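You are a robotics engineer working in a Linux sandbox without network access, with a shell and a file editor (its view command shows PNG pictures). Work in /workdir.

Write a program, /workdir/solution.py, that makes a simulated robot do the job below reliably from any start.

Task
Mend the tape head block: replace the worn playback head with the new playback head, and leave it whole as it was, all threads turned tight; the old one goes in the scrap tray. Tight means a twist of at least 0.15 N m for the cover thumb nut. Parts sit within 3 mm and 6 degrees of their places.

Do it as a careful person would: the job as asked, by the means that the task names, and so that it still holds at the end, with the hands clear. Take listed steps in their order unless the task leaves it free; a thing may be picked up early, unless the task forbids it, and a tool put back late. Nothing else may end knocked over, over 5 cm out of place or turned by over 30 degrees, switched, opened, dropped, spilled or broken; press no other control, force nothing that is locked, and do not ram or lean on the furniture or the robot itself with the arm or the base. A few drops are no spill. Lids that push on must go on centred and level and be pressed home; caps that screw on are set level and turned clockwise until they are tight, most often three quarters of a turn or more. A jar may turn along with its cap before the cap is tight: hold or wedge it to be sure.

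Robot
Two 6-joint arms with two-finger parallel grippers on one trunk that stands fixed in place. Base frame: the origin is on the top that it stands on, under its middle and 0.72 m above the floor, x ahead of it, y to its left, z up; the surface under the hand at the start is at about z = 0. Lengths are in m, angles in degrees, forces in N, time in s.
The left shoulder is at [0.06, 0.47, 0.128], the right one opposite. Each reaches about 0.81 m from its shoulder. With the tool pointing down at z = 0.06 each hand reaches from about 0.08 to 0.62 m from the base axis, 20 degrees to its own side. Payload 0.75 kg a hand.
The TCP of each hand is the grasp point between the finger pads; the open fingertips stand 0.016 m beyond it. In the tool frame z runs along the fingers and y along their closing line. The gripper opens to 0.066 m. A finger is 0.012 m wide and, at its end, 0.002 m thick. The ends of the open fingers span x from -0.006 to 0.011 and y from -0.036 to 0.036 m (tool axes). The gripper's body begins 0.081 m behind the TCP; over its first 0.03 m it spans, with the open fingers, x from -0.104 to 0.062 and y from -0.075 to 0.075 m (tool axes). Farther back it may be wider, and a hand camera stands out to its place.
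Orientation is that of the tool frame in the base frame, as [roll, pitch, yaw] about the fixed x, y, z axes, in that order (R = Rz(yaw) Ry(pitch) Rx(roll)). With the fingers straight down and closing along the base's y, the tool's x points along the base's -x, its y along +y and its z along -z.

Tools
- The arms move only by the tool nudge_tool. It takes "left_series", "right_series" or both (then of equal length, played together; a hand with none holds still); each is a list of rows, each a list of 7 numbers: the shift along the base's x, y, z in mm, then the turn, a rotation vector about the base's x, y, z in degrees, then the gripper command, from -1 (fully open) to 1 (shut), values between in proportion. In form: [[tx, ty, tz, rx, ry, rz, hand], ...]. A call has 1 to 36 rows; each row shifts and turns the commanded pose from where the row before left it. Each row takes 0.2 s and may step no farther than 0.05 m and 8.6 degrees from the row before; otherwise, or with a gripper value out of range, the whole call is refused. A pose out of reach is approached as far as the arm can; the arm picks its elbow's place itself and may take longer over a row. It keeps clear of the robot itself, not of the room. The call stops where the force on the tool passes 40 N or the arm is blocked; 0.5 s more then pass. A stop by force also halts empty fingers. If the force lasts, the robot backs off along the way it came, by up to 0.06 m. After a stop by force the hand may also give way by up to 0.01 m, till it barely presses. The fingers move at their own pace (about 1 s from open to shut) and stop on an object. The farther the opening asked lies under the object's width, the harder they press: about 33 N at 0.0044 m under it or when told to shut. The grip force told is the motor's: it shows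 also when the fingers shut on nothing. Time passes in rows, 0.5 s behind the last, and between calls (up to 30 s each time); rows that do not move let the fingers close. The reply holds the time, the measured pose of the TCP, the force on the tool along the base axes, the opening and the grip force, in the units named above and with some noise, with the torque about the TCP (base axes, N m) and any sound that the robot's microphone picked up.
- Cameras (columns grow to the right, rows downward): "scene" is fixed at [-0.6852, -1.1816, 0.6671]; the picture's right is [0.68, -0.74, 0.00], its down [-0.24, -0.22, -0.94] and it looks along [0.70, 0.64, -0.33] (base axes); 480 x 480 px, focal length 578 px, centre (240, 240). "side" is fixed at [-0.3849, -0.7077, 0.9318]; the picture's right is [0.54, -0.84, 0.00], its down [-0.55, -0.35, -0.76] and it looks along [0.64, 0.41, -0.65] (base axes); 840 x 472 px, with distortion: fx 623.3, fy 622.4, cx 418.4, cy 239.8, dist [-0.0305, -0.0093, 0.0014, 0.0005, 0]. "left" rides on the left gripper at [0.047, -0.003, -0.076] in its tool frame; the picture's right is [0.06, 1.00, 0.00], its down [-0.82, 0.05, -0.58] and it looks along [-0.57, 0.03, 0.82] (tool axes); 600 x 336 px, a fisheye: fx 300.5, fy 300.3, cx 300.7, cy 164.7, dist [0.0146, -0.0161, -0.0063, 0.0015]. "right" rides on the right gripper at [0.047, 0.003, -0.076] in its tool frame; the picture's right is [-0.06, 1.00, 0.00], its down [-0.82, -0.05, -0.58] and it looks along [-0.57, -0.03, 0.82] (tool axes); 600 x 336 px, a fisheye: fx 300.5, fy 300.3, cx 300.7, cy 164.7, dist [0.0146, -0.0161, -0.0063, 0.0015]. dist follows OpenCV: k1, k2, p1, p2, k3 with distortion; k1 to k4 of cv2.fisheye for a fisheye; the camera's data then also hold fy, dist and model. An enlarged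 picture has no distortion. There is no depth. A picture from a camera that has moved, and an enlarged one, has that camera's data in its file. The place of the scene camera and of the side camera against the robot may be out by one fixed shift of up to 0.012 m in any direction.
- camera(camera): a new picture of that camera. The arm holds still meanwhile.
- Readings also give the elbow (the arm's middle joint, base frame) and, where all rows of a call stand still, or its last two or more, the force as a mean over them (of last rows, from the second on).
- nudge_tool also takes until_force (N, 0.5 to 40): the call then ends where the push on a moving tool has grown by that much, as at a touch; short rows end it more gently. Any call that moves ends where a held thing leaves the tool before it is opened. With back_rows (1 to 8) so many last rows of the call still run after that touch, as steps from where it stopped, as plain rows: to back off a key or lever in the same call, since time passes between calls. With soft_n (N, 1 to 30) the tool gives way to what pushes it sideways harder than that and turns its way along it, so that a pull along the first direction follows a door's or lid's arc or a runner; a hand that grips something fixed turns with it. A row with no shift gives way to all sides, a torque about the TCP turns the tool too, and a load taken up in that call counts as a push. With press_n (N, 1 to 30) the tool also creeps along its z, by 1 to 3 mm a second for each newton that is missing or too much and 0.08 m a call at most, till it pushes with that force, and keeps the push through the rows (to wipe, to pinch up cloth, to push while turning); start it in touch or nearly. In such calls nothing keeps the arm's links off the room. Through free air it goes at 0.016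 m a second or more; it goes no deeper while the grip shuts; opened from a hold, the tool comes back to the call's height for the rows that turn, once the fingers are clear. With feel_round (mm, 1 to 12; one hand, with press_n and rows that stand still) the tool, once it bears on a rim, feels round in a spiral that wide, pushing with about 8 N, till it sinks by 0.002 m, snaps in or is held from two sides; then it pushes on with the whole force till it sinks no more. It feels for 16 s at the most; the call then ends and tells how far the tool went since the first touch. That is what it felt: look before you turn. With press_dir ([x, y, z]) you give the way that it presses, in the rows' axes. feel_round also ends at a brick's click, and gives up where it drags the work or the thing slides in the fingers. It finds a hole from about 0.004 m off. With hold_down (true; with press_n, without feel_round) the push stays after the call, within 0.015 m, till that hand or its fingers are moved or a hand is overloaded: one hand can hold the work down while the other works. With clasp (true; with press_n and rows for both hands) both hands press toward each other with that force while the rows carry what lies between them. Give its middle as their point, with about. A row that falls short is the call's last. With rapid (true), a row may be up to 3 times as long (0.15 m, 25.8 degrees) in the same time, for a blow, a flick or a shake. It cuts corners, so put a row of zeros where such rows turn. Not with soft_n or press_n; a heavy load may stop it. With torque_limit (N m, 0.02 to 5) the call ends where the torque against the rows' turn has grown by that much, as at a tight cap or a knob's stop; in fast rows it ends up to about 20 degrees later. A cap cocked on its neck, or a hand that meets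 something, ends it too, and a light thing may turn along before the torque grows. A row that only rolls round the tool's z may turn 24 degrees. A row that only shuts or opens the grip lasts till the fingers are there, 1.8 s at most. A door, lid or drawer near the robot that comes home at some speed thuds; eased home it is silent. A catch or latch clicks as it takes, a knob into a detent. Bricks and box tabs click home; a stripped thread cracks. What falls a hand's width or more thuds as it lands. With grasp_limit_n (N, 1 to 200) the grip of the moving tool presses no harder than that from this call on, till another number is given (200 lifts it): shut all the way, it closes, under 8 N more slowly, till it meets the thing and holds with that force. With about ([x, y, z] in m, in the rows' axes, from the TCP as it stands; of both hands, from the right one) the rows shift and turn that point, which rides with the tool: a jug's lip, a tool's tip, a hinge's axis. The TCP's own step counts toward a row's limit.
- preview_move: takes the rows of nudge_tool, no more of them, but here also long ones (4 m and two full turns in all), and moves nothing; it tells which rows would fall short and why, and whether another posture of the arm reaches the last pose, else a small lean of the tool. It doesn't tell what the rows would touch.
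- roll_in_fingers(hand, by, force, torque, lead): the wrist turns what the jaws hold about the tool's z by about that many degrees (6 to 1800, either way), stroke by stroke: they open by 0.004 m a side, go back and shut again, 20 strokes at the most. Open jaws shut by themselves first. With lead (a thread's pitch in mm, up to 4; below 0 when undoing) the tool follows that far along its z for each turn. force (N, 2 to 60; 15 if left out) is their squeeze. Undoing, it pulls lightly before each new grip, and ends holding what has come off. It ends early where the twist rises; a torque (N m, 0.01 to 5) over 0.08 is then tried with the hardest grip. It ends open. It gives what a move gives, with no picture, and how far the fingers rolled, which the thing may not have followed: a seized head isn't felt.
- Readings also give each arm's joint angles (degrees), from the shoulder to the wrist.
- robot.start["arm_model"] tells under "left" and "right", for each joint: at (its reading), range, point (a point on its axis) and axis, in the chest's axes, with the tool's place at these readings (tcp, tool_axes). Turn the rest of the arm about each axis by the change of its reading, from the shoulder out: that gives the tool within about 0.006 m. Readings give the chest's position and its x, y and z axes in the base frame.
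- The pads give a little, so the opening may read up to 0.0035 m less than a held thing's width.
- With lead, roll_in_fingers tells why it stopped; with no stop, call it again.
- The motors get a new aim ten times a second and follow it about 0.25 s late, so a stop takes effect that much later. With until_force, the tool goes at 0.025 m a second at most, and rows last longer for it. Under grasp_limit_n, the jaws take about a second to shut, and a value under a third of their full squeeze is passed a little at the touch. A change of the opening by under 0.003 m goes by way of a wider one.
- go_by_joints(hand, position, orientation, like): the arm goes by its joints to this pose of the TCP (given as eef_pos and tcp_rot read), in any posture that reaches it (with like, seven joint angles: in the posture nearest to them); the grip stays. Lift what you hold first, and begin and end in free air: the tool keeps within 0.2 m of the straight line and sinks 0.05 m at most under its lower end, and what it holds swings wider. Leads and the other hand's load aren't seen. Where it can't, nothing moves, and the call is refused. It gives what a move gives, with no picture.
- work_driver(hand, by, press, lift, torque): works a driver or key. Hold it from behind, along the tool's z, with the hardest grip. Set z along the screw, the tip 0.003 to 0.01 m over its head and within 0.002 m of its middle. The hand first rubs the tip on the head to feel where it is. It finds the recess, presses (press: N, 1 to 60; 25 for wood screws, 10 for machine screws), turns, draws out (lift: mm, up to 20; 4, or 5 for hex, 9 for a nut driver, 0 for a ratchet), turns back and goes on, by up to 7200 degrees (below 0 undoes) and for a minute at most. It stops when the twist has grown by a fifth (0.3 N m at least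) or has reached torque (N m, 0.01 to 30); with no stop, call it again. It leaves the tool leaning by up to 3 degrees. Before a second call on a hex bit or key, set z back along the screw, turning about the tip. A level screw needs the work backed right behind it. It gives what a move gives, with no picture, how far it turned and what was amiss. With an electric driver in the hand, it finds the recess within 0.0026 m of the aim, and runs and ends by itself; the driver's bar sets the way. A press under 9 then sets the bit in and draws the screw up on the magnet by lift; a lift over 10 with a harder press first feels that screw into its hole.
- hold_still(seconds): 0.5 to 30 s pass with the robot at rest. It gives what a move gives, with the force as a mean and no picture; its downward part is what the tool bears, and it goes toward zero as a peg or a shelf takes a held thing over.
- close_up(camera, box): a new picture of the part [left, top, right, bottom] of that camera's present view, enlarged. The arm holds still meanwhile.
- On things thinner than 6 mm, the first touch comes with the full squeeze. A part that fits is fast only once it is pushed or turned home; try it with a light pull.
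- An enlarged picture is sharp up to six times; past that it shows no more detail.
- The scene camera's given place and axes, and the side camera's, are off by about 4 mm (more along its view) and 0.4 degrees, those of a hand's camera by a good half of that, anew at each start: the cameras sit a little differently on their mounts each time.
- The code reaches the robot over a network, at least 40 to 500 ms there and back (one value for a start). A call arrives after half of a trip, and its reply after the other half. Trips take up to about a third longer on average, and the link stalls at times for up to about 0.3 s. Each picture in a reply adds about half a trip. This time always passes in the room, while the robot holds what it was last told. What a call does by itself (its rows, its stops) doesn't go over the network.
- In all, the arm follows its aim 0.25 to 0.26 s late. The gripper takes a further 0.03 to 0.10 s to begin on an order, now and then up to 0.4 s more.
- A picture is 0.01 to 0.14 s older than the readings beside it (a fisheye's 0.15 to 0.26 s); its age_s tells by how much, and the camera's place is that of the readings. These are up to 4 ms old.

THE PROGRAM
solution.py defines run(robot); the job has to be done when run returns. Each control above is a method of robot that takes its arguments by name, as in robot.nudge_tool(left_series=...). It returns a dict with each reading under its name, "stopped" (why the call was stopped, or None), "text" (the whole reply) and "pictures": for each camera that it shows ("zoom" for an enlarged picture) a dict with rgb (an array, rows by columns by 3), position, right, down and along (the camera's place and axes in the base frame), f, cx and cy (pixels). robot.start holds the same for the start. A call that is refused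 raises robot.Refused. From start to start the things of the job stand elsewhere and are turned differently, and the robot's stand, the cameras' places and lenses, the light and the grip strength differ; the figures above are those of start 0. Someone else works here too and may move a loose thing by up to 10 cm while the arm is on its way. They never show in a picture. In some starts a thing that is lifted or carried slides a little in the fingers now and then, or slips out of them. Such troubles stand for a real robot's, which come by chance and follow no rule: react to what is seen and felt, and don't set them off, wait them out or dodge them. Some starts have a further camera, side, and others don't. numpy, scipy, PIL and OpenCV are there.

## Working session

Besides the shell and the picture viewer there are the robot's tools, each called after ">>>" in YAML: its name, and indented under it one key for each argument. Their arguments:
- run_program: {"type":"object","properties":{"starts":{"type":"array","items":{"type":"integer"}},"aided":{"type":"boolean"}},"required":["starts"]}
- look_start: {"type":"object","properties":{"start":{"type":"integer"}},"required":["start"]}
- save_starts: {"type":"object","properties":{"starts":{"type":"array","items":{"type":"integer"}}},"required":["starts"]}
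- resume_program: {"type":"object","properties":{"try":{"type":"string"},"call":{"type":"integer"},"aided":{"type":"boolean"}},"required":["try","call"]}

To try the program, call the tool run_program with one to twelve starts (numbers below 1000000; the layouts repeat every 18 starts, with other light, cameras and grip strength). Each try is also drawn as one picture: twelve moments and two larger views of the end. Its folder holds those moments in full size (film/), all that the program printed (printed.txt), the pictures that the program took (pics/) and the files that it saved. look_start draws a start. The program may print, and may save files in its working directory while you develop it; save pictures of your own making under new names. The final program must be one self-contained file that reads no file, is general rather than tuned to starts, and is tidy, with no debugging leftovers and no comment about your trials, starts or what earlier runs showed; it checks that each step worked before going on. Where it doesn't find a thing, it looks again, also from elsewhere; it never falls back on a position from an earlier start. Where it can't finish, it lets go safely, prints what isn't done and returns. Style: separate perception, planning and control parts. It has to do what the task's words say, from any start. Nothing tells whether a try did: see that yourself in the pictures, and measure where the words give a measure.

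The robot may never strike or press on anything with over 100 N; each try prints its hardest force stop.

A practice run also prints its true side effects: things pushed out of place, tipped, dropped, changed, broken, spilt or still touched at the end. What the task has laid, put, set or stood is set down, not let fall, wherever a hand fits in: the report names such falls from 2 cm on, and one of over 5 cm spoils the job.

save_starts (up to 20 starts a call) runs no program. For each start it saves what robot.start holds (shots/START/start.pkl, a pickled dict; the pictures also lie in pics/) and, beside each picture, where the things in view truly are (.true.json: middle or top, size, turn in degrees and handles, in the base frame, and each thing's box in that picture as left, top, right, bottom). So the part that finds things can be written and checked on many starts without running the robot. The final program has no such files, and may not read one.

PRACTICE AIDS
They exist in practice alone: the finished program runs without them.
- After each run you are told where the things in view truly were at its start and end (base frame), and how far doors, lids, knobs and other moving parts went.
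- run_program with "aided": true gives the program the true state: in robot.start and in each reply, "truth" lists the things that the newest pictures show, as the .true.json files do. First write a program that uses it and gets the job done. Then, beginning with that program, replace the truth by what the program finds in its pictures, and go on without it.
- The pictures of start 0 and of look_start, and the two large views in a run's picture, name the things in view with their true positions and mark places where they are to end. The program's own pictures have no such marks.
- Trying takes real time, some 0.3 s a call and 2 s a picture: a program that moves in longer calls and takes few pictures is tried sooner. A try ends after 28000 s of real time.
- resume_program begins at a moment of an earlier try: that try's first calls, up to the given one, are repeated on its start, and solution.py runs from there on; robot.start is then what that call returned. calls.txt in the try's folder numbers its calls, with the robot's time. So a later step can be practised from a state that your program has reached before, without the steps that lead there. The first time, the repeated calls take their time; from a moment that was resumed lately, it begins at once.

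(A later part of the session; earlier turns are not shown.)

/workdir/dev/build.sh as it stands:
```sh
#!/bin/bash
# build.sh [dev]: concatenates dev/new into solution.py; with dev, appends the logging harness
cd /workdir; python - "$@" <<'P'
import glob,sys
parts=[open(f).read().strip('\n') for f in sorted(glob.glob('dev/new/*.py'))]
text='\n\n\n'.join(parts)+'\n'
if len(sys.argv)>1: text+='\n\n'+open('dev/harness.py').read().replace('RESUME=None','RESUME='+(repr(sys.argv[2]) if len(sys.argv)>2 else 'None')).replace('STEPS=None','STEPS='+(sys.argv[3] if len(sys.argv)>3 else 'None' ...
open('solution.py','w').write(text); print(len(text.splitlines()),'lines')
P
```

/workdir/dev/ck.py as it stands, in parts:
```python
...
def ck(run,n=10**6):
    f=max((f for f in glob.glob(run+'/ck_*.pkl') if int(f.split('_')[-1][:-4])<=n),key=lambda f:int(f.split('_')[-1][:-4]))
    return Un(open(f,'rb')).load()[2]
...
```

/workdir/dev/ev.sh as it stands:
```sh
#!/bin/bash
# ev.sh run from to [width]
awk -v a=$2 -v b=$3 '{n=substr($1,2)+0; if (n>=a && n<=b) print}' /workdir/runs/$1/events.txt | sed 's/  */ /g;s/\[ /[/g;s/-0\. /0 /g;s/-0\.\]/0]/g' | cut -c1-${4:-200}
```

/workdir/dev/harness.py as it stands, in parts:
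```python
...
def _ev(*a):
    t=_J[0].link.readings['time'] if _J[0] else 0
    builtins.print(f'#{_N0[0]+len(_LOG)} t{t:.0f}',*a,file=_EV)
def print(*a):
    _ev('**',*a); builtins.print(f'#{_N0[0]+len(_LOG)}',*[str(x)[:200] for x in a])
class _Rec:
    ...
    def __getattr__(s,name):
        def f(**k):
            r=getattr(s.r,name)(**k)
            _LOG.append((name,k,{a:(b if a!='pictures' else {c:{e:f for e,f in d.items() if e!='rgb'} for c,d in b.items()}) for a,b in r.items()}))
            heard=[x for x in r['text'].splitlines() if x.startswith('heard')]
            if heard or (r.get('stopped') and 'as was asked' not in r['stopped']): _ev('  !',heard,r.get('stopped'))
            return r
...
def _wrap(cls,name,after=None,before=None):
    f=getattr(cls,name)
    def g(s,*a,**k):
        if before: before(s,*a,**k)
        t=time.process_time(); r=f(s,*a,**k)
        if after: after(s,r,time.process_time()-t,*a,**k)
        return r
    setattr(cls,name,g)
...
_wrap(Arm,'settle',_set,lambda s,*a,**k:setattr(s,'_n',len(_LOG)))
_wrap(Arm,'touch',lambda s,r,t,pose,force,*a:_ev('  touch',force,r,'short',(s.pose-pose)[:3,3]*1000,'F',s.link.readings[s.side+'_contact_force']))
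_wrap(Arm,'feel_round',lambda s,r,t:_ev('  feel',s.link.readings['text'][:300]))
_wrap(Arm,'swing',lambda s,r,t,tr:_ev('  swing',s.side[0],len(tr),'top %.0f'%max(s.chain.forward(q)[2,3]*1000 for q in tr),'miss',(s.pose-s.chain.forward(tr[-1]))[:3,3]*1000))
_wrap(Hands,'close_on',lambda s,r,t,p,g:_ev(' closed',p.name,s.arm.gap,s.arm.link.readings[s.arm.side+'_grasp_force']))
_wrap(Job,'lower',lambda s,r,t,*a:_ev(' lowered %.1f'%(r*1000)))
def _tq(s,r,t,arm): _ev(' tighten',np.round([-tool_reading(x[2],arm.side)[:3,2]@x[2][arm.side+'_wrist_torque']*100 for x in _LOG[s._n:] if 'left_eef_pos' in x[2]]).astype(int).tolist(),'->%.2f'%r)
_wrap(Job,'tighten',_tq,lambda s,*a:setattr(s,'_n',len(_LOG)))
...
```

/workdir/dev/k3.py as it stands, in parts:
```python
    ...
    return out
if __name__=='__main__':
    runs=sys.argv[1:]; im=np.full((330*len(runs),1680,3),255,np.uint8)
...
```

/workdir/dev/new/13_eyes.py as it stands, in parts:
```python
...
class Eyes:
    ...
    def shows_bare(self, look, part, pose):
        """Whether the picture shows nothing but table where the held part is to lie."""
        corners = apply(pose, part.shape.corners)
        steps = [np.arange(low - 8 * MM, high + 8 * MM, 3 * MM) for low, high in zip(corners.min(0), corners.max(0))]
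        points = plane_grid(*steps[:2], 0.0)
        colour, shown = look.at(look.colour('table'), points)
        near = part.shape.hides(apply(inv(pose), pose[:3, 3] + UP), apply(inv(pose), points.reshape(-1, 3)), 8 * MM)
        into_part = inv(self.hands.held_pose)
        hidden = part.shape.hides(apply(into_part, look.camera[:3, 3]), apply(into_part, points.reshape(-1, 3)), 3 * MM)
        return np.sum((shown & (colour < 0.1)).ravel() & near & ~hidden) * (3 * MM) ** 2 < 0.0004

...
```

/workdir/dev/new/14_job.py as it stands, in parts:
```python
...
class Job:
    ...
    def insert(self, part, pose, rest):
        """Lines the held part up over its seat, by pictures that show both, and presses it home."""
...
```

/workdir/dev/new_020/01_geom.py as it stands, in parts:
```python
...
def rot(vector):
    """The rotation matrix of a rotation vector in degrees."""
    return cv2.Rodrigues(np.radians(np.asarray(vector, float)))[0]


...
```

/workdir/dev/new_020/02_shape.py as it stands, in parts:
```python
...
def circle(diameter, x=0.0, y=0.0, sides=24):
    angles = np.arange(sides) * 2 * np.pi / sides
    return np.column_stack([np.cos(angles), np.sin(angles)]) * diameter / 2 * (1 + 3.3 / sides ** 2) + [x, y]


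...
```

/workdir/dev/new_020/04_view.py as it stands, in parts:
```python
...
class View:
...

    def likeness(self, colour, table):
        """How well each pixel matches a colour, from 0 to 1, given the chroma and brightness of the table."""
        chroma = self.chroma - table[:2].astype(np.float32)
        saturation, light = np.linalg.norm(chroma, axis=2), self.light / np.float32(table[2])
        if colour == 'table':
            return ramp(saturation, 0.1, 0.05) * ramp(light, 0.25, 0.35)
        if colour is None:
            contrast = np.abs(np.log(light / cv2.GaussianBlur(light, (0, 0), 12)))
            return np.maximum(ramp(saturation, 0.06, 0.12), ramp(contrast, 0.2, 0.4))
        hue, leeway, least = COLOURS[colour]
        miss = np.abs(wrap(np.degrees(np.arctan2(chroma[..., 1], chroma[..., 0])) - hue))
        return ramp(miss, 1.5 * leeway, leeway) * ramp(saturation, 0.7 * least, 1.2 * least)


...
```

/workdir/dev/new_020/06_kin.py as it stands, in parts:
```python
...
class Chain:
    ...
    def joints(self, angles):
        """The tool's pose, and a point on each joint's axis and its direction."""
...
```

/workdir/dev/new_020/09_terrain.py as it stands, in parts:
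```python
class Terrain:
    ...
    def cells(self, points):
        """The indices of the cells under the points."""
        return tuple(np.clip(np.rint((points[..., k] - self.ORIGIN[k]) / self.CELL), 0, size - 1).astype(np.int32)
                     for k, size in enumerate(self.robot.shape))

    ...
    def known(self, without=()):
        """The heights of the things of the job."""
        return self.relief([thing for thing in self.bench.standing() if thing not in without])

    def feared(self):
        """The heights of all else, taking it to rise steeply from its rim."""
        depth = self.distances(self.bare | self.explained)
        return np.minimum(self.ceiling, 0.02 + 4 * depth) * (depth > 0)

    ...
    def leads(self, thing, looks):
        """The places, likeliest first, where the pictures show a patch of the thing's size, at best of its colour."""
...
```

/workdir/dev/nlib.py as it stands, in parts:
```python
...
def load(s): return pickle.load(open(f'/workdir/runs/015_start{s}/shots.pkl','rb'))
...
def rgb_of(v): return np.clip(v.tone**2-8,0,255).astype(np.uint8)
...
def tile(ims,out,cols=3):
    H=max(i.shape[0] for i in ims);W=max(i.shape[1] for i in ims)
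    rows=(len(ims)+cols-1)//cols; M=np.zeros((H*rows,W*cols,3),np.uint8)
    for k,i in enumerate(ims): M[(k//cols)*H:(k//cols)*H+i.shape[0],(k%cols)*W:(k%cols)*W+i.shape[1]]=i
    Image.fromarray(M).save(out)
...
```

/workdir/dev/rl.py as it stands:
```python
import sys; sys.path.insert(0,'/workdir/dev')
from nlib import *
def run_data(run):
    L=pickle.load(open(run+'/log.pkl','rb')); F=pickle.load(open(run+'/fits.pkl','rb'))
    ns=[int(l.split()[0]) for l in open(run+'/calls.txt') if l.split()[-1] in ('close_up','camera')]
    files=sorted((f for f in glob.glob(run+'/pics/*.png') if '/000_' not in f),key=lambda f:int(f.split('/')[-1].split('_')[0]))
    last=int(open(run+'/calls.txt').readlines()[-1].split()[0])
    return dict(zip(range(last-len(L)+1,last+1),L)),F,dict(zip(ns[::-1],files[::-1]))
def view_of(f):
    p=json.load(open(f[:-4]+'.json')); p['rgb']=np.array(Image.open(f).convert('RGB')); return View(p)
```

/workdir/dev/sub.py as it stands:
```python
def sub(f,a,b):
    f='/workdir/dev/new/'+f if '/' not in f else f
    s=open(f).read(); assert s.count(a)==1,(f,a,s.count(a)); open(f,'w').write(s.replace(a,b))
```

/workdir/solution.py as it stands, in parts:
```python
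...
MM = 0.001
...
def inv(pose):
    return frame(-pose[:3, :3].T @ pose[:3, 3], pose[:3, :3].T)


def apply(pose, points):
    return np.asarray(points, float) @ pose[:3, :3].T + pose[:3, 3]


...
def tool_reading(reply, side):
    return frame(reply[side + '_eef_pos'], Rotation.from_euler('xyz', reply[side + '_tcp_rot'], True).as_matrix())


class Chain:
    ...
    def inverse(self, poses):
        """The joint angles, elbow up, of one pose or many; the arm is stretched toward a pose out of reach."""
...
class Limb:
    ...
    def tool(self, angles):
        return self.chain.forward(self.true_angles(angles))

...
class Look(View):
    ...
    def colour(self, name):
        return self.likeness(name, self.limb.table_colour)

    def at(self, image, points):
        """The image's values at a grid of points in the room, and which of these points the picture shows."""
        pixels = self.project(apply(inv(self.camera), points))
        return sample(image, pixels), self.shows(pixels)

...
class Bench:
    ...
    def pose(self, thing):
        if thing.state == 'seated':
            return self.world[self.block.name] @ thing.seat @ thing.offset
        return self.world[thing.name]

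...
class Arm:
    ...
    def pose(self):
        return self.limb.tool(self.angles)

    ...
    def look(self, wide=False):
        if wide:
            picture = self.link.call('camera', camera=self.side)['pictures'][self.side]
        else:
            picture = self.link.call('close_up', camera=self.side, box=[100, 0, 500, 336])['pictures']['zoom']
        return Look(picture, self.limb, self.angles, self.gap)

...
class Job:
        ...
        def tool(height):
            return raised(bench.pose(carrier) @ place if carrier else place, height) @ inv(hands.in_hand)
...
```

```bash
cd /workdir && cat dev/ck.py && python - <<'P'
import sys; sys.path.insert(0,'dev')
from rl import *
ims=[]
for run,calls in (('020_start17',(94,98,167,188)),('020_start0',(93,162,180)),('020_start13',(95,175)),('020_start3',(100,208,254))):
    L,F,file=run_data('runs/'+run)
    for c in calls:
        v=view_of(file[c]); relief=np.abs(cv2.GaussianBlur(v.tone,(0,0),1.0)-cv2.GaussianBlur(v.tone,(0,0),3.5)).max(2)
        im=rgb_of(v).copy(); im[relief>0.3]=(255,255,0); im[relief>0.5]=(255,0,0); ims.append(cv2.resize(im,None,fx=0.65,fy=0.65,interpolation=cv2.INTER_AREA))
tile(ims,'/tmp/a.png',4)
P
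```

```text
import sys; sys.path.insert(0,'/workdir/dev')
from rl import *
import nlib
class Un(pickle.Unpickler):
    def persistent_load(s,k): return None if k=='_robot' else getattr(nlib,k)
def ck(run,n=10**6):
    f=max((f for f in glob.glob(run+'/ck_*.pkl') if int(f.split('_')[-1][:-4])<=n),key=lambda f:int(f.split('_')[-1][:-4]))
    return Un(open(f,'rb')).load()[2]
def look_of(run,n,job,data=None):
    L,F,file=data or run_data(run); side=L[n][1]['camera']; r=next(L[i][2] for i in range(n,0,-1) if 'time' in L[i][2])
    limb=[l for l in job.planner.limbs if l.side==side][0]; f=file[n]
    p=json.load(open(f[:-4]+'.json')); p['rgb']=np.array(Image.open(f).convert('RGB'))
    return Look(p,limb,limb.chain.inverse(tool_reading(r,side)),r[side+'_finger_gap'])
```

View /tmp/a.png

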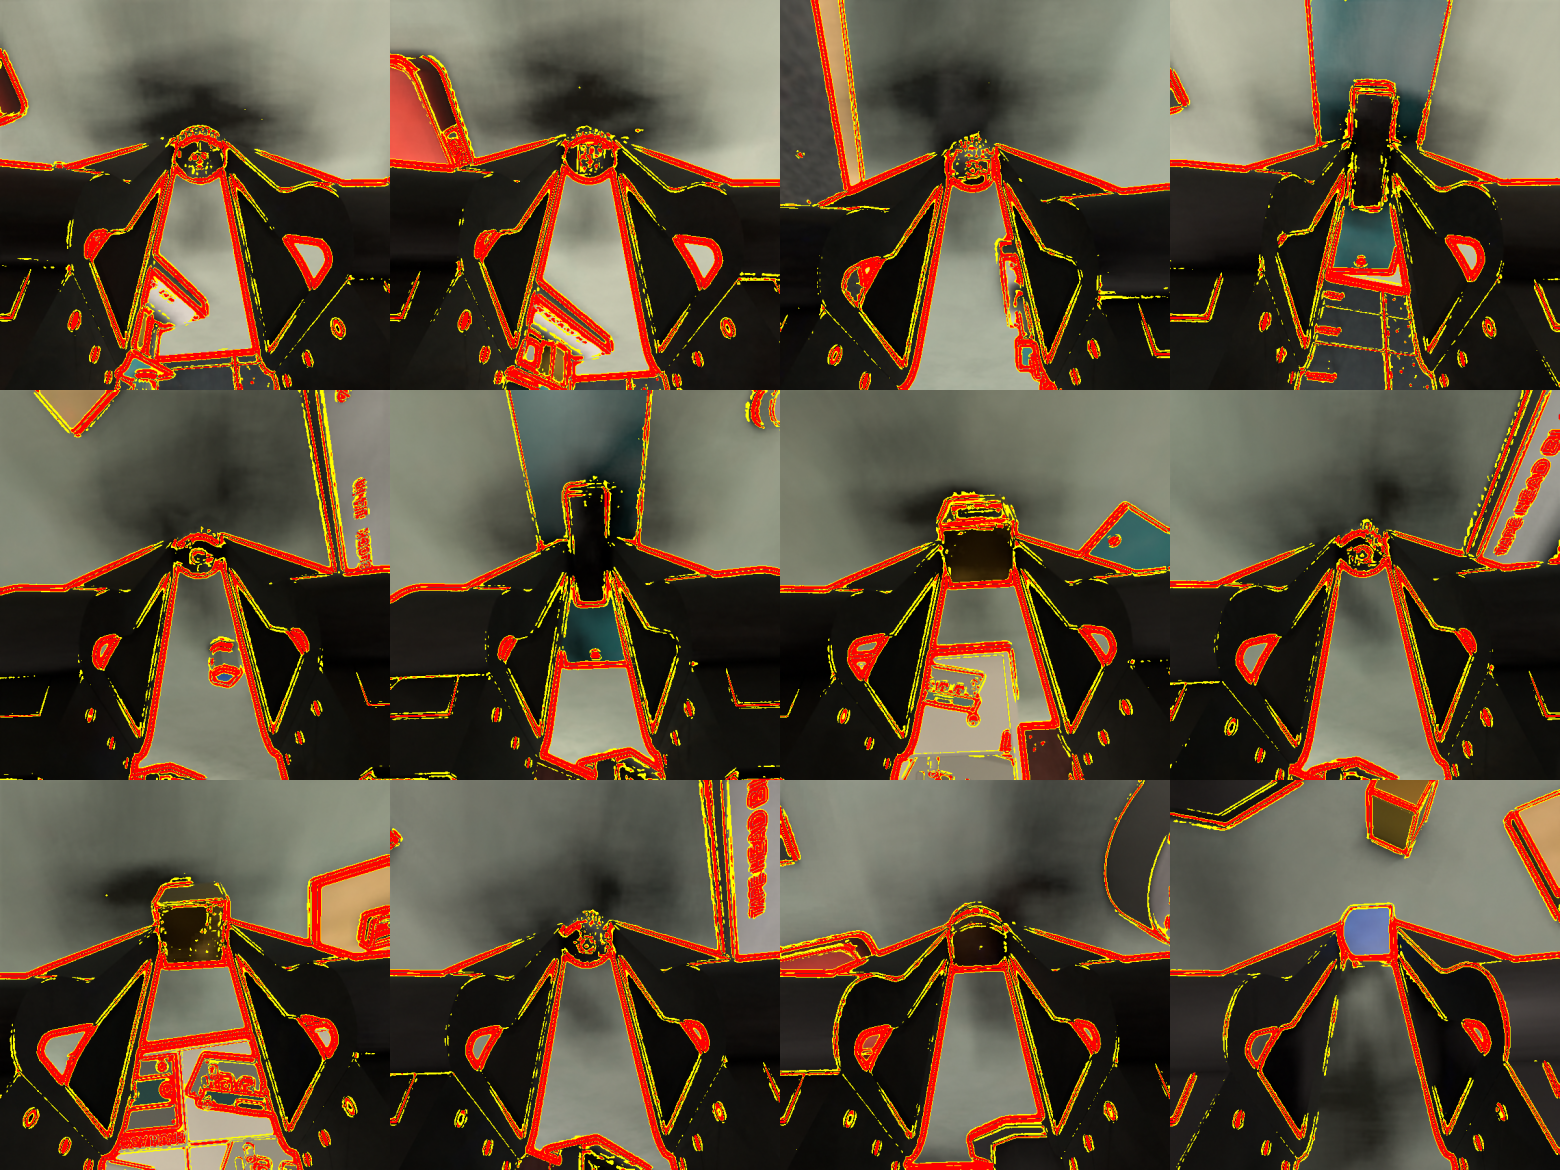

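```bash
cd /workdir && python - <<'P'
import sys; sys.path.insert(0,'/workdir/dev')
from sub import sub
sub('04_view.py','''    def likeness(self''','''    def outlines(self):
        """Where the picture has sharp edges away from the fingers; shadows have none."""
        detail = cv2.GaussianBlur(self.tone, (0, 0), 1.0) - cv2.GaussianBlur(self.tone, (0, 0), 3.5)
        return np.float32((np.abs(detail).max(2) > 0.35) & ~ndimage.binary_dilation(self.blocked, iterations=6))

    def likeness(self''')
sub('13_eyes.py','''        colour, shown = look.at(look.colour('table'), points)
''','''        edges, shown = look.at(look.outlines(), points)
''')
sub('13_eyes.py','''apply(into_part, points.reshape(-1, 3)), 3 * MM)
        return np.sum((shown & (colour < 0.1)).ravel() & near & ~hidden) * (3 * MM) ** 2 < 0.0004''','''apply(into_part, points.reshape(-1, 3)), 4 * MM)
        return np.sum((shown & (edges > 0.5)).ravel() & near & ~hidden) < 12''')
h='/workdir/dev/harness.py'
sub(h,'''_wrap(Arm,'touch',lambda s,r,t,pose,force,*a:_ev('  touch',force,r,'short',(s.pose-pose)[:3,3]*1000,'F',s.link.readings[s.side+'_contact_force']))
''','''def _de(s,r,t,pose,tip,push=0):
    P=[inv(pose@tip)@s.limb.tool(s.chain.inverse(tool_reading(x[2],s.side)))@tip for x in _LOG[s._n-2:] if 'time' in x[2]][-(len(_LOG)-s._n+1):-1]
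    _ev('  descend',push,' '.join('%.1f,%.1f,%.1f'%tuple(p[:3,3]*[1000,1000,-1000]) for p in P),'F',[round(x[2][s.side+'_contact_force'][2]) for x in _LOG[s._n:]])
_wrap(Arm,'descend',_de,lambda s,*a,**k:setattr(s,'_n',len(_LOG)))
_wrap(Eyes,'shows_bare',lambda s,r,t,*a:r or _ev('  not bare'))
''')
sub(h,'''_wrap(Job,'lower',lambda s,r,t,*a:_ev(' lowered %.1f'%(r*1000)))
''','')
sub(h,"s.link.readings['text'][:300]","[x for x in _LOG[-2][2]['text'].splitlines() if 'touch' in x]")
sub(h,"if heard or (r.get('stopped') and 'as was asked' not in r['stopped']): _ev('  !',heard,r.get('stopped'))","heard+=[x for x in r['text'].splitlines() if 'out of reach' in x]\n            if heard or r.get('stopped'): _ev('  !',heard,r.get('stopped'))")
P
dev/build.sh dev && python -m pyflakes solution.py | head; awk 'length>120' dev/new/*.py
```

```text
2190 lines
python3.13: No module named pyflakes
```

>>> run_program:
  starts: [1,3,9,11]
  aided: true

```text
start 1: the program ran to its end; ended at 1109 s after 475 calls; force stops 0; side effects: none; picture: runs/024_start1/film.png
truly, at the start (base frame, m): head block plate middle [0.346, 0.04, 0.037], turned 72.0 degrees; tape guide middle [0.36, -0.049, 0.032], turned 72.0 degrees; tape guide middle [0.41, 0.103, 0.032], turned 72.0 degrees; hum shield middle [0.361, 0.085, 0.037], turned 72.0 degrees; head cover middle [0.346, 0.04, 0.067], turned 72.0 degrees; erase head middle [0.331, -0.006, 0.035], turned 72.0 degrees; record head middle [0.346, 0.04, 0.035], turned 72.0 degrees; playback head middle [0.455, 0.161, 0.016], turned 143.0 degrees; cover thumb nut middle [0.318, -0.044, 0.069], turned 72.0 degrees; cover thumb nut middle [0.374, 0.123, 0.069], turned 72.0 degrees; scrap top [0.128, 0.177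, 0.004], turned 31.0 degrees; spare head board middle [0.396, 0.325, 0.009], turned 36.0 degrees; scrap tray middle [0.128, 0.177, 0.011], turned 31.0 degrees
truly, at the end (base frame, m): head block plate middle [0.346, 0.04, 0.037], turned 72.0 degrees; tape guide middle [0.36, -0.049, 0.032], turned 72.0 degrees; tape guide middle [0.41, 0.103, 0.032], turned 72.0 degrees; hum shield middle [0.361, 0.085, 0.037], turned 72.0 degrees; head cover middle [0.347, 0.04, 0.067], turned 72.0 degrees; erase head middle [0.331, -0.006, 0.035], turned 72.0 degrees; record head middle [0.346, 0.04, 0.035], turned 72.0 degrees; playback head middle [0.361, 0.085, 0.035], turned 71.0 degrees; cover thumb nut middle [0.318, -0.044, 0.069], turned 76.0 degrees; cover thumb nut middle [0.374, 0.123, 0.069], turned 149.0 degrees; worn playback head middle [0.129, 0.175, 0.02], turned 1.0 degrees; scrap top [0.128, 0.177, 0.004], turned 31.0 degrees; spare head board middle [0.396, 0.325, 0.009], turned 36.0 degrees; scrap tray middle [0.128, 0.177, 0.011], turned 31.0 degrees
#408 The first nut is tight: 0.33 N m.
#474 The second nut is tight: 0.26 N m.
#474 The head block is mended.

start 3: the program ran to its end; ended at 1129 s after 512 calls; force stops 0; side effects: none; picture: runs/024_start3/film.png
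truly, at the start (base frame, m): head block plate middle [0.281, -0.115, 0.037], turned -98.0 degrees; tape guide middle [0.252, -0.03, 0.032], turned -98.0 degrees; tape guide middle [0.229, -0.189, 0.032], turned -98.0 degrees; hum shield middle [0.274, -0.163, 0.037], turned -98.0 degrees; head cover middle [0.281, -0.115, 0.067], turned -98.0 degrees; erase head middle [0.288, -0.068, 0.035], turned -98.0 degrees; record head middle [0.281, -0.115, 0.035], turned -98.0 degrees; playback head middle [0.318, -0.365, 0.011], turned 42.0 degrees; cover thumb nut middle [0.294, -0.028, 0.069], turned -98.0 degrees; cover thumb nut middle [0.268, -0.203, 0.069], turned -98.0 degrees; worn playback head middle [0.274, -0.163, 0.035], turned -98.0 degrees; scrap top [0.256, 0.117, 0.004], turned -80.0 degrees; scrap tray middle [0.256, 0.117, 0.011], turned -80.0 degrees; spare head board middle [0.328, -0.297, 0.009], turned -99.0 degrees; head block leaflet middle [0.562, -0.413, 0.133], turned -93.0 degrees
truly, at the end (base frame, m): head block plate middle [0.281, -0.115, 0.037], turned -98.0 degrees; tape guide middle [0.252, -0.03, 0.032], turned -98.0 degrees; tape guide middle [0.229, -0.189, 0.032], turned -98.0 degrees; hum shield middle [0.274, -0.163, 0.037], turned -98.0 degrees; head cover middle [0.282, -0.115, 0.067], turned -98.0 degrees; erase head middle [0.288, -0.068, 0.035], turned -98.0 degrees; record head middle [0.281, -0.115, 0.035], turned -98.0 degrees; playback head middle [0.274, -0.163, 0.035], turned -98.0 degrees; cover thumb nut middle [0.294, -0.028, 0.069], turned -64.0 degrees; cover thumb nut middle [0.268, -0.203, 0.069], turned -59.0 degrees; worn playback head middle [0.256, 0.118, 0.02], turned 40.0 degrees; scrap top [0.256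, 0.117, 0.004], turned -80.0 degrees; spare head board middle [0.328, -0.297, 0.009], turned -99.0 degrees; head block leaflet middle [0.562, -0.413, 0.133], turned -93.0 degrees
#424 The first nut is tight: 0.29 N m.
#511 The second nut is tight: 0.26 N m.
#511 The head block is mended.

start 9: the program ran to its end; ended at 1229 s after 564 calls; force stops 0; side effects: none; picture: runs/024_start9/film.png
truly, at the start (base frame, m): head block plate middle [0.32, -0.02, 0.037], turned 32.0 degrees; tape guide middle [0.274, -0.097, 0.032], turned 32.0 degrees; tape guide middle [0.41, -0.013, 0.032], turned 32.0 degrees; hum shield middle [0.361, 0.005, 0.037], turned 32.0 degrees; head cover middle [0.32, -0.02, 0.067], turned 32.0 degrees; erase head middle [0.279, -0.045, 0.035], turned 32.0 degrees; record head middle [0.32, -0.02, 0.035], turned 32.0 degrees; playback head middle [0.388, 0.182, 0.011], turned 163.0 degrees; cover thumb nut middle [0.245, -0.066, 0.069], turned 32.0 degrees; cover thumb nut middle [0.395, 0.026, 0.069], turned 32.0 degrees; worn playback head middle [0.361, 0.005, 0.035], turned 32.0 degrees; scrap top [0.172, 0.137, 0.004], turned 96.0 degrees; spare head board middle [0.431, 0.256, 0.009], turned 50.0 degrees; scrap tray middle [0.172, 0.137, 0.011], turned 96.0 degrees
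truly, at the end (base frame, m): head block plate middle [0.32, -0.019, 0.037], turned 32.0 degrees; tape guide middle [0.275, -0.096, 0.032], turned 32.0 degrees; tape guide middle [0.41, -0.011, 0.032], turned 32.0 degrees; hum shield middle [0.361, 0.007, 0.037], turned 32.0 degrees; head cover middle [0.32, -0.018, 0.067], turned 32.0 degrees; erase head middle [0.28, -0.044, 0.035], turned 32.0 degrees; record head middle [0.32, -0.019, 0.035], turned 32.0 degrees; playback head middle [0.361, 0.007, 0.035], turned 32.0 degrees; cover thumb nut middle [0.246, -0.066, 0.069], turned 137.0 degrees; cover thumb nut middle [0.395, 0.028, 0.069], turned -17.0 degrees; worn playback head middle [0.173, 0.137, 0.02], turned 5.0 degrees; scrap top [0.172, 0.137, 0.004], turned 96.0 degrees; head block leaflet middle [0.43, 0.62, 0.133], turned 35.0 degrees; spare head board middle [0.431, 0.256, 0.009], turned 50.0 degrees
truly, parts that move: brown carton left bottom flap turns from 90 (shut) to 0 (open) degrees: 0 at the start, 0 to 0 on the way, 0 at the end; brown carton front bottom flap turns from 90 (shut) to 0 (open) degrees: 0 at the start, 0 to 0 on the way, 0 at the end; brown carton back bottom flap turns from 90 (shut) to 0 (open) degrees: 0 at the start, 0 to 0 on the way, 0 at the end
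#154 Could not take off the second nut yet: the second nut met something above the table.
#341 Could not fit the cover yet: stopped in row 8 (right hand): the held thing left the tool; the commanded pose is now the measured one.
#464 The first nut is tight: 0.27 N m.
#563 The second nut is tight: 0.31 N m.
#563 The head block is mended.

start 11: the program ran to its end; ended at 1223 s after 515 calls; force stops 0; side effects: head block leaflet on the floor; picture: runs/024_start11/film.png
truly, at the start (base frame, m): head block plate middle [0.197, -0.034, 0.037], turned -99.0 degrees; tape guide middle [0.168, 0.051, 0.032], turned -99.0 degrees; tape guide middle [0.144, -0.107, 0.032], turned -99.0 degrees; hum shield middle [0.19, -0.082, 0.037], turned -99.0 degrees; head cover middle [0.197, -0.034, 0.067], turned -99.0 degrees; erase head middle [0.204, 0.013, 0.035], turned -99.0 degrees; record head middle [0.197, -0.034, 0.035], turned -99.0 degrees; playback head middle [0.09, -0.249, 0.011], turned -4.0 degrees; cover thumb nut middle [0.21, 0.053, 0.069], turned -99.0 degrees; cover thumb nut middle [0.184, -0.121, 0.069], turned -99.0 degrees; worn playback head middle [0.19, -0.082, 0.035], turned -99.0 degrees; scrap top [0.13, 0.179, 0.004], turned -73.0 degrees; head block leaflet middle [0.431, -0.36, 0.133], turned -85.0 degrees; spare head board middle [0.164, -0.234, 0.009], turned -60.0 degrees; scrap tray middle [0.13, 0.179, 0.011], turned -73.0 degrees
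truly, at the end (base frame, m): head block plate middle [0.197, -0.034, 0.037], turned -98.0 degrees; tape guide middle [0.168, 0.051, 0.032], turned -98.0 degrees; tape guide middle [0.145, -0.107, 0.032], turned -98.0 degrees; hum shield middle [0.19, -0.081, 0.037], turned -98.0 degrees; head cover middle [0.197, -0.035, 0.067], turned -98.0 degrees; erase head middle [0.204, 0.013, 0.035], turned -98.0 degrees; record head middle [0.197, -0.034, 0.035], turned -98.0 degrees; playback head middle [0.19, -0.082, 0.035], turned -99.0 degrees; cover thumb nut middle [0.21, 0.053, 0.069], turned -73.0 degrees; cover thumb nut middle [0.184, -0.121, 0.069], turned -164.0 degrees; worn playback head middle [0.131, 0.178, 0.02], turned -164.0 degrees; scrap top [0.131, 0.179, 0.004], turned -73.0 degrees; spare head board middle [0.164, -0.234, 0.009], turned -60.0 degrees; scrap tray middle [0.131, 0.179, 0.011], turned -73.0 degrees
#233 Could not fit the new head yet: a pose was out of reach.
#445 The first nut is tight: 0.27 N m.
#514 The second nut is tight: 0.31 N m.
#514 The head block is mended.
```

View /workdir/runs/024_start11/film.png

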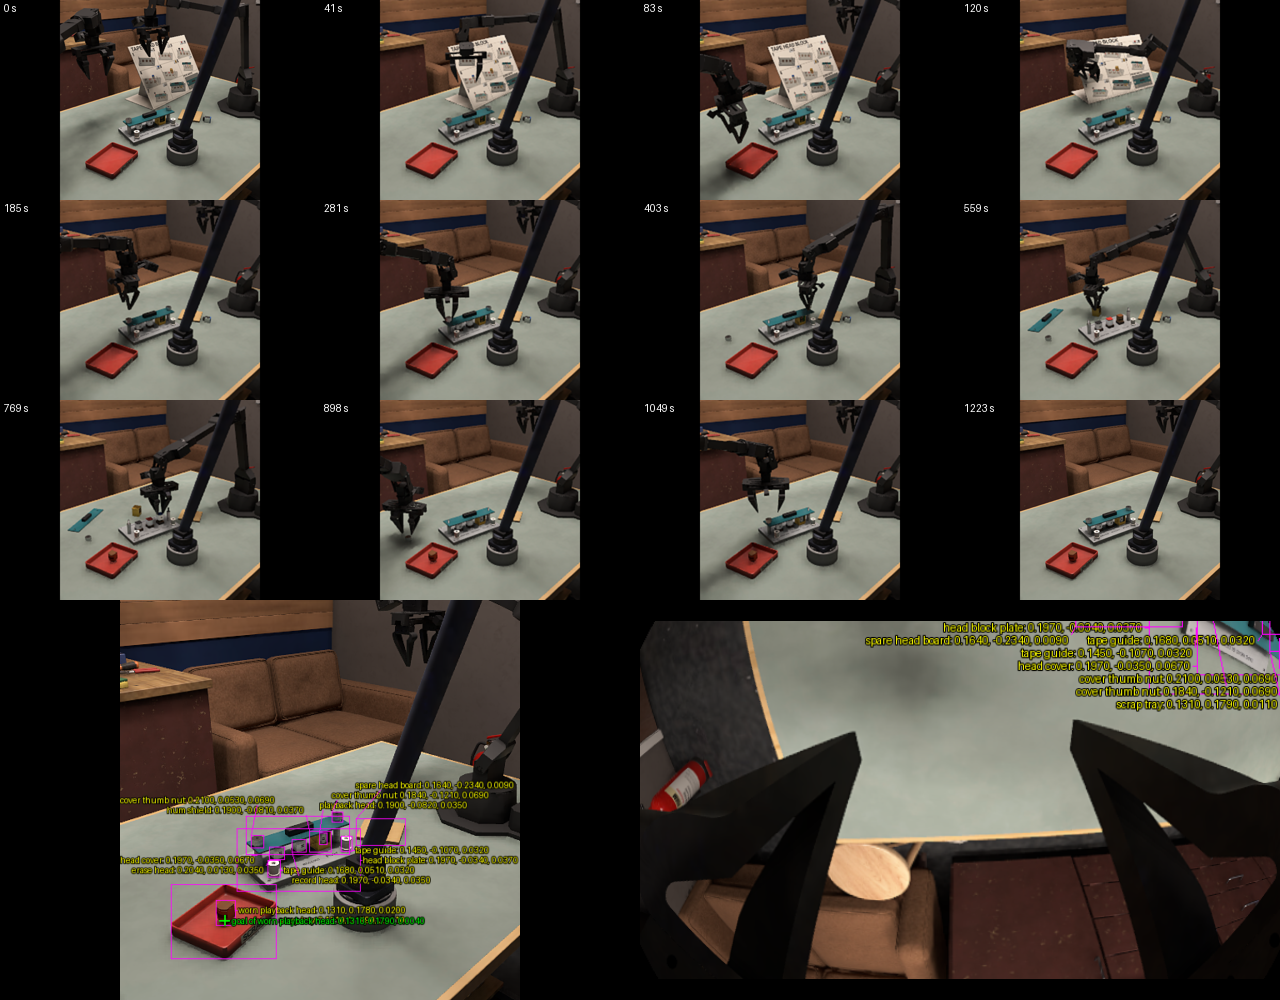

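```bash
cd /workdir; cat dev/tr.py; python dev/tr.py 024_start11 'head block leaflet' 0 520 | awk 'NR==1||$0!=p{print}{p=$0}' | head -40; grep -n "plan\|STEP\|\*\*\| ! " runs/024_start11/events.txt | sed 's/  */ /g' | cut -d: -f2- | cut -c1-200
```

```text
# tr.py run name from to : true pose of a thing by call
import sys; sys.path.insert(0,'/workdir/dev')
from rl import *
L,F,file=run_data('/workdir/runs/'+sys.argv[1]); last=None
for i in range(int(sys.argv[3]),int(sys.argv[4])+1):
    if i not in L: continue
    v=[(np.round(np.array(t['centre'])*1000).astype(int).tolist(),t['yaw'],t['tilt']) for t in L[i][2].get('truth') or [] if t['name']==sys.argv[2]]
    if v and v!=last: print(i,*v,end='; ')
    last=v
print()
1 ([431, -360, 133], -85.0, 0); 42 ([511, -341, 133], -98.0, 0); 47 ([518, -338, 133], -100.0, 0); 49 ([594, -330, 136], -113.0, 11); 51 ([605, -330, 136], -113.0, 15); 
#0 t0 STEP clear the view cpu1
#6 t12 STEP find the head block cpu1
#34 t77 STEP find the scrap tray cpu17
#40 t96 STEP find the new head cpu23
#53 t142 ! ['heard: thud'] None
#60 t173 STEP take off the first nut cpu38
#92 t299 plan first nut left final [300. 172. 0.] yaw-90 up1.00 grip z [ 0. 0. -1.] q [-51. 17. 109. 0. 54. 9.] cpu2.2
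#101 t315 plan first nut left final [300. 172. 0.] yaw-90 up1.00 grip z [ 0. 0. -1.] q [-51. 17. 109. 0. 54. 9.] cpu2.1
#110 t330 STEP take off the second nut cpu48
#144 t456 plan second nut right final [ 228. -332. 0.] yaw-150 up1.00 grip z [ 0. 0. -1.] q [ 39. -10. 145. 0. 45. 9.] cpu2.2
#156 t476 plan second nut right final [ 228. -332. 0.] yaw-150 up1.00 grip z [ 0. 0. -1.] q [ 39. -9. 144. 0. 45. 9.] cpu2.2
#167 t495 STEP take off the cover cpu58
#167 t495 plan cover left final [444. 100. 0.] yaw-60 up1.00 grip z [ 0. 0. -1.] q [-44. 43. 63. 0. 74. 16.] cpu0.1
#176 t512 plan cover left final [444. 100. 0.] yaw-60 up1.00 grip z [-0. -0. -1.] q [-44. 43. 63. 0. 74. 16.] cpu0.1
#184 t524 STEP take off the hum shield cpu60
#184 t524 plan hum shield right final [336. -80. 0.] yaw-60 up1.00 grip z [ 0. 0. -1.] q [55. 30. 82. 0. 68. 25.] cpu0.7
#195 t547 plan hum shield right final [336. -80. 0.] yaw-60 up1.00 grip z [-0. 0. -1.] q [55. 30. 82. -0. 67. 25.] cpu0.9
#205 t563 STEP put the worn head in the scrap tray cpu63
#205 t563 plan worn head left final [133.8 180.5 4.1] yaw-164 up1.00 grip z [ 0. 0. -1.] q [-76. 2. 127. -0. 51. -1.] cpu0.2
#213 t580 ! ['heard: pop'] None
#214 t582 plan worn head left final [134. 180. 4.] yaw-164 up1.00 grip z [ 0. -0. -1.] q [-76. 2. 127. -0. 52. -1.] cpu0.1
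#228 t612 STEP fit the new head cpu71
#228 t612 plan new head right halt [ 228. -440. 0.] yaw-60 up1.00 grip z [-0.6 0. -0.8] q [-21. 3. 140. 25. 71. 23.] cpu1.1
#232 t628 ! ["right hand out of reach, approached as far as the arm can: row 1 (row 1: the arm would meet the robot's body; short by 0.006 m and 0.0 degrees)"] None
#233 t630 ** Could not fit the new head yet: a pose was out of reach.
#235 t633 plan new head right halt [ 264. -423.7 10.8] yaw90 up0.00 grip z [-1. 0. -0.] q [ 8. -13. 147. -0. 45. -82.] cpu2.9
#243 t647 plan new head right halt [ 264. -423.7 10.8] yaw90 up0.00 grip z [-1. 0. 0.] q [ 8. -13. 147. -0. 45. -82.] cpu3.2
#259 t683 plan new head right halt [ 228. -440. 0.] yaw-60 up1.00 grip z [-0.6 0. -0.8] q [-21. 3. 140. 25. 71. 23.] cpu1.1
#270 t701 plan new head right halt [ 228. -440. 0.] yaw-60 up1.00 grip z [-0.7 0. -0.8] q [-21. 4. 140. 26. 72. 23.] cpu1.0
#286 t739 plan new head right final [192.8 -80.9 18.9] yaw-99 up1.00 grip z [ 0. 0. -1.] q [ 71. 18. 101. -0. 62. 80.] cpu0.1
#295 t756 plan new head right final [192.9 -80.9 18.9] yaw-99 up1.00 grip z [-0. 0. -1.] q [ 71. 18. 101. -0. 62. 80.] cpu0.0
#309 t777 ! ['heard: snap'] None
#317 t792 STEP fit the hum shield cpu97
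#317 t792 plan hum shield right final [193.5 -80.3 16.8] yaw-99 up1.00 grip z [ 0. 0. -1.] q [ 71. 17. 100. -0. 63. 80.] cpu0.1
#326 t806 plan hum shield right final [193.1 -80.3 16.8] yaw-99 up1.00 grip z [-0. -0. -1.] q [ 71. 17. 100. -0. 63. 80.] cpu0.0
#346 t837 STEP fit the cover cpu100
#346 t837 plan cover left final [200.6 -32.9 57.8] yaw-99 up1.00 grip z [ 0. 0. -1.] q [-75. 37. 62. 0. 80. 25.] cpu0.0
#356 t856 plan cover left final [200.4 -32.9 57.8] yaw-99 up1.00 grip z [-0. 0. -1.] q [-75. 37. 63. 0. 80. 24.] cpu0.0
#374 t884 STEP tighten the first nut cpu103
#374 t884 plan first nut left final [213.9 53.1 61.7] yaw-99 up1.00 grip z [ 0. 0. -1.] q [-70. 21. 89. 0. 70. -1.] cpu0.2
#387 t905 plan first nut left final [213.8 53.1 61.7] yaw-99 up1.00 grip z [ 0. 0. -1.] q [-70. 21. 89. -0. 69. -1.] cpu0.1
#445 t1054 ** The first nut is tight: 0.27 N m.
#445 t1054 STEP tighten the second nut cpu109
#445 t1054 plan second nut right final [ 185.7 -120.7 61.8] yaw-114 up1.00 grip z [ 0. 0. -1.] q [ 70. 9. 107. -0. 64. 4.] cpu0.1
#456 t1075 plan second nut right final [ 185.7 -120.6 61.8] yaw-114 up1.00 grip z [ 0. -0. -1.] q [ 70. 9. 107. 0. 64. 4.] cpu0.1
#514 t1218 ** The second nut is tight: 0.31 N m.
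#514 t1218 ** The head block is mended.
#514 t1218 STEP free the hands cpu114
#514 t1218 STEP clear the hands cpu114
```

```bash
cd /workdir && dev/ev.sh 024_start11 34 60 220; python - <<'P'
import sys; sys.path.insert(0,'dev')
from ck import *
job=ck('runs/024_start11',40); t=job.terrain
L,F,file=run_data('runs/024_start11')
f=t.feared(); im=np.dstack([f/0.27*255,t.known()/0.08*255,t.bare*90]).clip(0,255).astype(np.uint8)
def px(p): c=t.cells(np.array(p)); return (int(c[1]),int(c[0]))
im=np.ascontiguousarray(im)
limb=job.planner.limbs[1]
for i in range(38,53):
    r=L[i][2]
    if 'time' in r and L[i][0]=='nudge_tool':
        side='right' if 'right_series' in L[i][1] else 'left'; limb=job.planner.limbs[side=='right']
        q=limb.chain.inverse(tool_reading(r,side)); T,P,A=limb.chain.joints(q)
        print(i,side,q.round(),'elbow',P[2],'wrist',P[4],'tcp',T[:3,3])
        cv2.polylines(im,[np.array([px(P[0]),px(P[4]),px(T[:3,3])])],False,(255,255,255))
c=np.array([.431,-.36,0]); R=rot((0,0,-85)); cv2.polylines(im,[np.array([px(c+R@[a*.21,b*.0965,0]) for a,b in ((1,1),(1,-1),(-1,-1),(-1,1))])],True,(0,255,255))
im=cv2.resize(im[::-1,::-1],None,fx=2,fy=2,interpolation=cv2.INTER_NEAREST)
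fs=sorted(glob.glob('runs/024_start11/film/*')); print(fs[:14])
a=np.array(Image.open([x for x in fs][3]).convert('RGB'))
tile([im,a],'/tmp/a.png',2)
P
```

```text
#34 t77 fits 0.96/108[0. 0 0.][0 0 0.]
#34 t77 see head block l True 0.76/596[0.9 -0.7 1.1][-0.3 0.3 0.1] [199.9 -32. 0. ] yaw-99 up1.00
#34 t77 calibrated left [-0.5 0.4 0.1 1.1 -1.2 1.4 -0.6 0.3] [45.1 -1.8 -77.4]
#34 t77 STEP find the scrap tray cpu17
#35 t83 swing l 13 top 167 miss [0.7 0.4 -2.7]
#37 t89 swing l 17 top 120 miss [-1.3 -1.5 0.5]
#39 t96 swing l 30 top 120 miss [0.6 -0.8 0.7]
#40 t96 colour 0.96
#40 t96 colour 0.97
#40 t96 colour 1.0
#40 t96 fits 0.59/307 0.59/307 0.73/302 0.56/266 0.41/300 0.40/292 0.46/261
#40 t96 see scrap tray l True 0.56/308[-0.9 -0.3 0.1][-0.1 0.4 -0.2] [134.2 180.4 0.1] yaw-74 up1.00
#40 t96 see scrap tray l True 0.59/264[-0.6 -0.2 0.9][0. 0. 0] [134.3 180.1 0.1] yaw-74 up1.00
#40 t96 examine scrap tray [140. 184. 0.] True [134.3 180.1 0.1] yaw-74 up1.00 cpu5
#40 t96 STEP find the new head cpu23
#41 t107 swing l 28 top 330 miss [-0.2 -1.2 0.4]
#42 t111 swing r 16 top 332 miss [-1.2 1.6 16.9]
#45 t122 swing r 35 top 312 miss [-1. 1.4 -4.5]
#47 t127 swing r 15 top 212 miss [-0.6 2.1 18.6]
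#48 t127 examine new head [512. -244. 0.] False 0.38/32 0.35/39 0.29/53 0.26/44 0.38/32 0.25/57 0.23/51 0.36/31 0.34/61 0.27/46 0.35/31 0.29/57 0.15/42 False cpu5
#49 t135 swing r 23 top 302 miss [1. 0.9 2.3]
#51 t142 swing r 21 top 302 miss [1.2 0.1 4.1]
#53 t142 ! ['heard: thud'] None
#53 t148 swing r 21 top 302 miss [-0.2 -0.6 0.6]
#54 t148 examine new head [564. -336. 0.] False 0.36/48 0.36/48 0.40/52 0.30/47 0.30/55 0.34/50 0.39/46 0.34/48 0.43/55 0.26/55 0.19/49 0.23/54 0.46/51 False cpu4
#55 t158 swing r 32 top 301 miss [-0.7 0.5 -0.6]
#57 t164 swing r 17 top 85 miss [0.6 -0.4 -0.5]
#59 t173 swing r 34 top 89 miss [-0.1 0.3 1. ]
#60 t173 colour 0.97
#60 t173 colour 0.96
#60 t173 colour 0.7
#60 t173 fits 0.58/75 0.58/75 0.58/74 0.70/81 0.44/77 0.45/68 0.60/82 0.49/77 0.50/67 0.54/83 0.42/82 0.44/76 0.60/82
#60 t173 see new head r True 0.57/76[-0.5 1.7 -0.6][-0.1 0.1 0.1] [103.6 -238.7 11.3] yaw28 up0.00
#60 t173 see new head r True 0.57/74[-2. 0.3 0.6][-0.2 -0.2 0 ] [103.7 -238.4 11.3] yaw5 up0.00
#60 t173 examine new head [76. -252. 0.] True [103.7 -238.5 10.9] yaw30 up0.00 cpu6
#60 t173 STEP take off the first nut cpu38
39 left [-59.  11. 102. -14.  84. 142.] elbow [0.12 0.37 0.41] wrist [0.26 0.13 0.3 ] tcp [0.19 0.16 0.11]
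41 left [ -5. -27.  95.  -1. 112.  -7.] elbow [-0.02  0.48  0.42] wrist [0.26 0.45 0.53] tcp [0.25 0.45 0.33]
42 right [ 28.  35.  49.  -3. 103.  11.] elbow [ 0.25 -0.37  0.34] wrist [ 0.52 -0.22  0.37] tcp [ 0.5  -0.24  0.18]
44 right [ 51.  52.  33. -33. 114. 124.] elbow [ 0.23 -0.26  0.26] wrist [ 0.42 -0.02  0.29] tcp [ 0.45 -0.14  0.13]
45 right [ 51.  54.  35. -32. 112. 126.] elbow [ 0.23 -0.25  0.26] wrist [ 0.42 -0.02  0.26] tcp [ 0.45 -0.14  0.11]
47 right [ 36.  41.  40.  -6. 101. 156.] elbow [ 0.26 -0.33  0.32] wrist [ 0.5  -0.16  0.37] tcp [ 0.5  -0.18  0.17]
49 right [ 24.  39.  46.  -8.  95. 105.] elbow [ 0.27 -0.37  0.32] wrist [ 0.55 -0.25  0.35] tcp [ 0.56 -0.28  0.15]
51 right [21. 35. 53. -8. 90. 81.] elbow [ 0.27 -0.39  0.34] wrist [ 0.55 -0.29  0.35] tcp [ 0.56 -0.31  0.16]
['runs/024_start11/film/00_0s.png', 'runs/024_start11/film/01_41s.png', 'runs/024_start11/film/02_83s.png', 'runs/024_start11/film/03_120s.png', 'runs/024_start11/film/04_185s.png', 'runs/024_start11/film/05_281s.png', 'runs/024_start11/film/06_403s.png', 'runs/024_start11/film/07_559s.png', 'runs/024_start11/film/08_769s.png', 'runs/024_start11/film/09_898s.png', 'runs/024_start11/film/10_1049s.png', 'runs/024_start11/film/11_1223s.png']
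```

View /tmp/a.png

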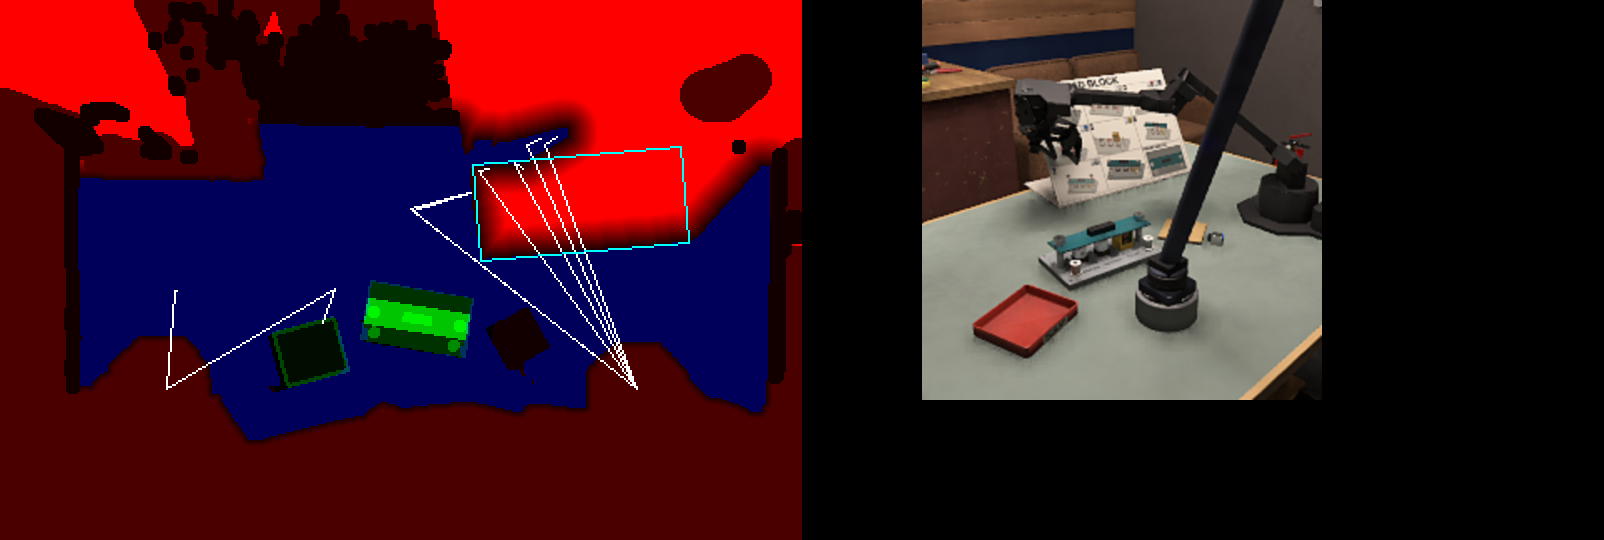

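```bash
cd /workdir && cat > dev/maps.py <<'P'
import sys; sys.path.insert(0,'/workdir/dev')
from ck import *
def truth(s):
    T={}
    for f in glob.glob(f'/workdir/shots/{s%18}/pics/*.true.json'):
        d=json.load(open(f))
        for t in (d if isinstance(d,list) else d.get('things',d)): T[t['name']]=t
    return T
def picture(t,s,T=None,extra=()):
    T=T or truth(s)
    im=np.ascontiguousarray(np.dstack([t.ceiling*~t.explained/0.27*255,t.known()/0.08*255,t.bare*90]).clip(0,255).astype(np.uint8))
    def px(p): c=t.cells(np.array(p)); return (int(c[1]),int(c[0]))
    for n,x in T.items():
        if any(k in n for k in('leaflet','board','plate','scrap')) or n=='playback head':
            c=np.array(x.get('centre',x.get('top'))); R=rot((0,0,x['yaw'])); a0,b0=x['size'][:2]
            cv2.polylines(im,[np.array([px(c+R@[a*a0/2,b*b0/2,0]) for a,b in ((1,1),(1,-1),(-1,-1),(-1,1))])],True,(0,255,255))
    for k,p in enumerate(extra): cv2.circle(im,px(p),6-k,(255,255,0),1)
    im=np.ascontiguousarray(im[::-1,::-1]); cv2.putText(im,str(s),(5,260),0,0.7,(255,255,255),2)
    return im
if __name__=='__main__':
    ims=[]
    for run in sys.argv[1:]:
        fs=sorted(int(f.split('_')[-1][:-4]) for f in glob.glob(f'runs/{run}/ck_*.pkl')); job=ck('runs/'+run,fs[1]); s=int(run.split('start')[1])
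        L,_,_=run_data('runs/'+run); T={}
        for i in sorted(L)[:40]:
            for x in L[i][2].get('truth') or []: T.setdefault(x['name'],x)
        ims.append(picture(job.terrain,s,T,job.terrain.leads(job.bench.new,job.eyes.outlook)[:3]))
    tile(ims,'/tmp/a.png',4)
P
python dev/maps.py 020_start0 020_start13 020_start17 024_start1 024_start3 024_start9 024_start11
```

```text
(no output)
```

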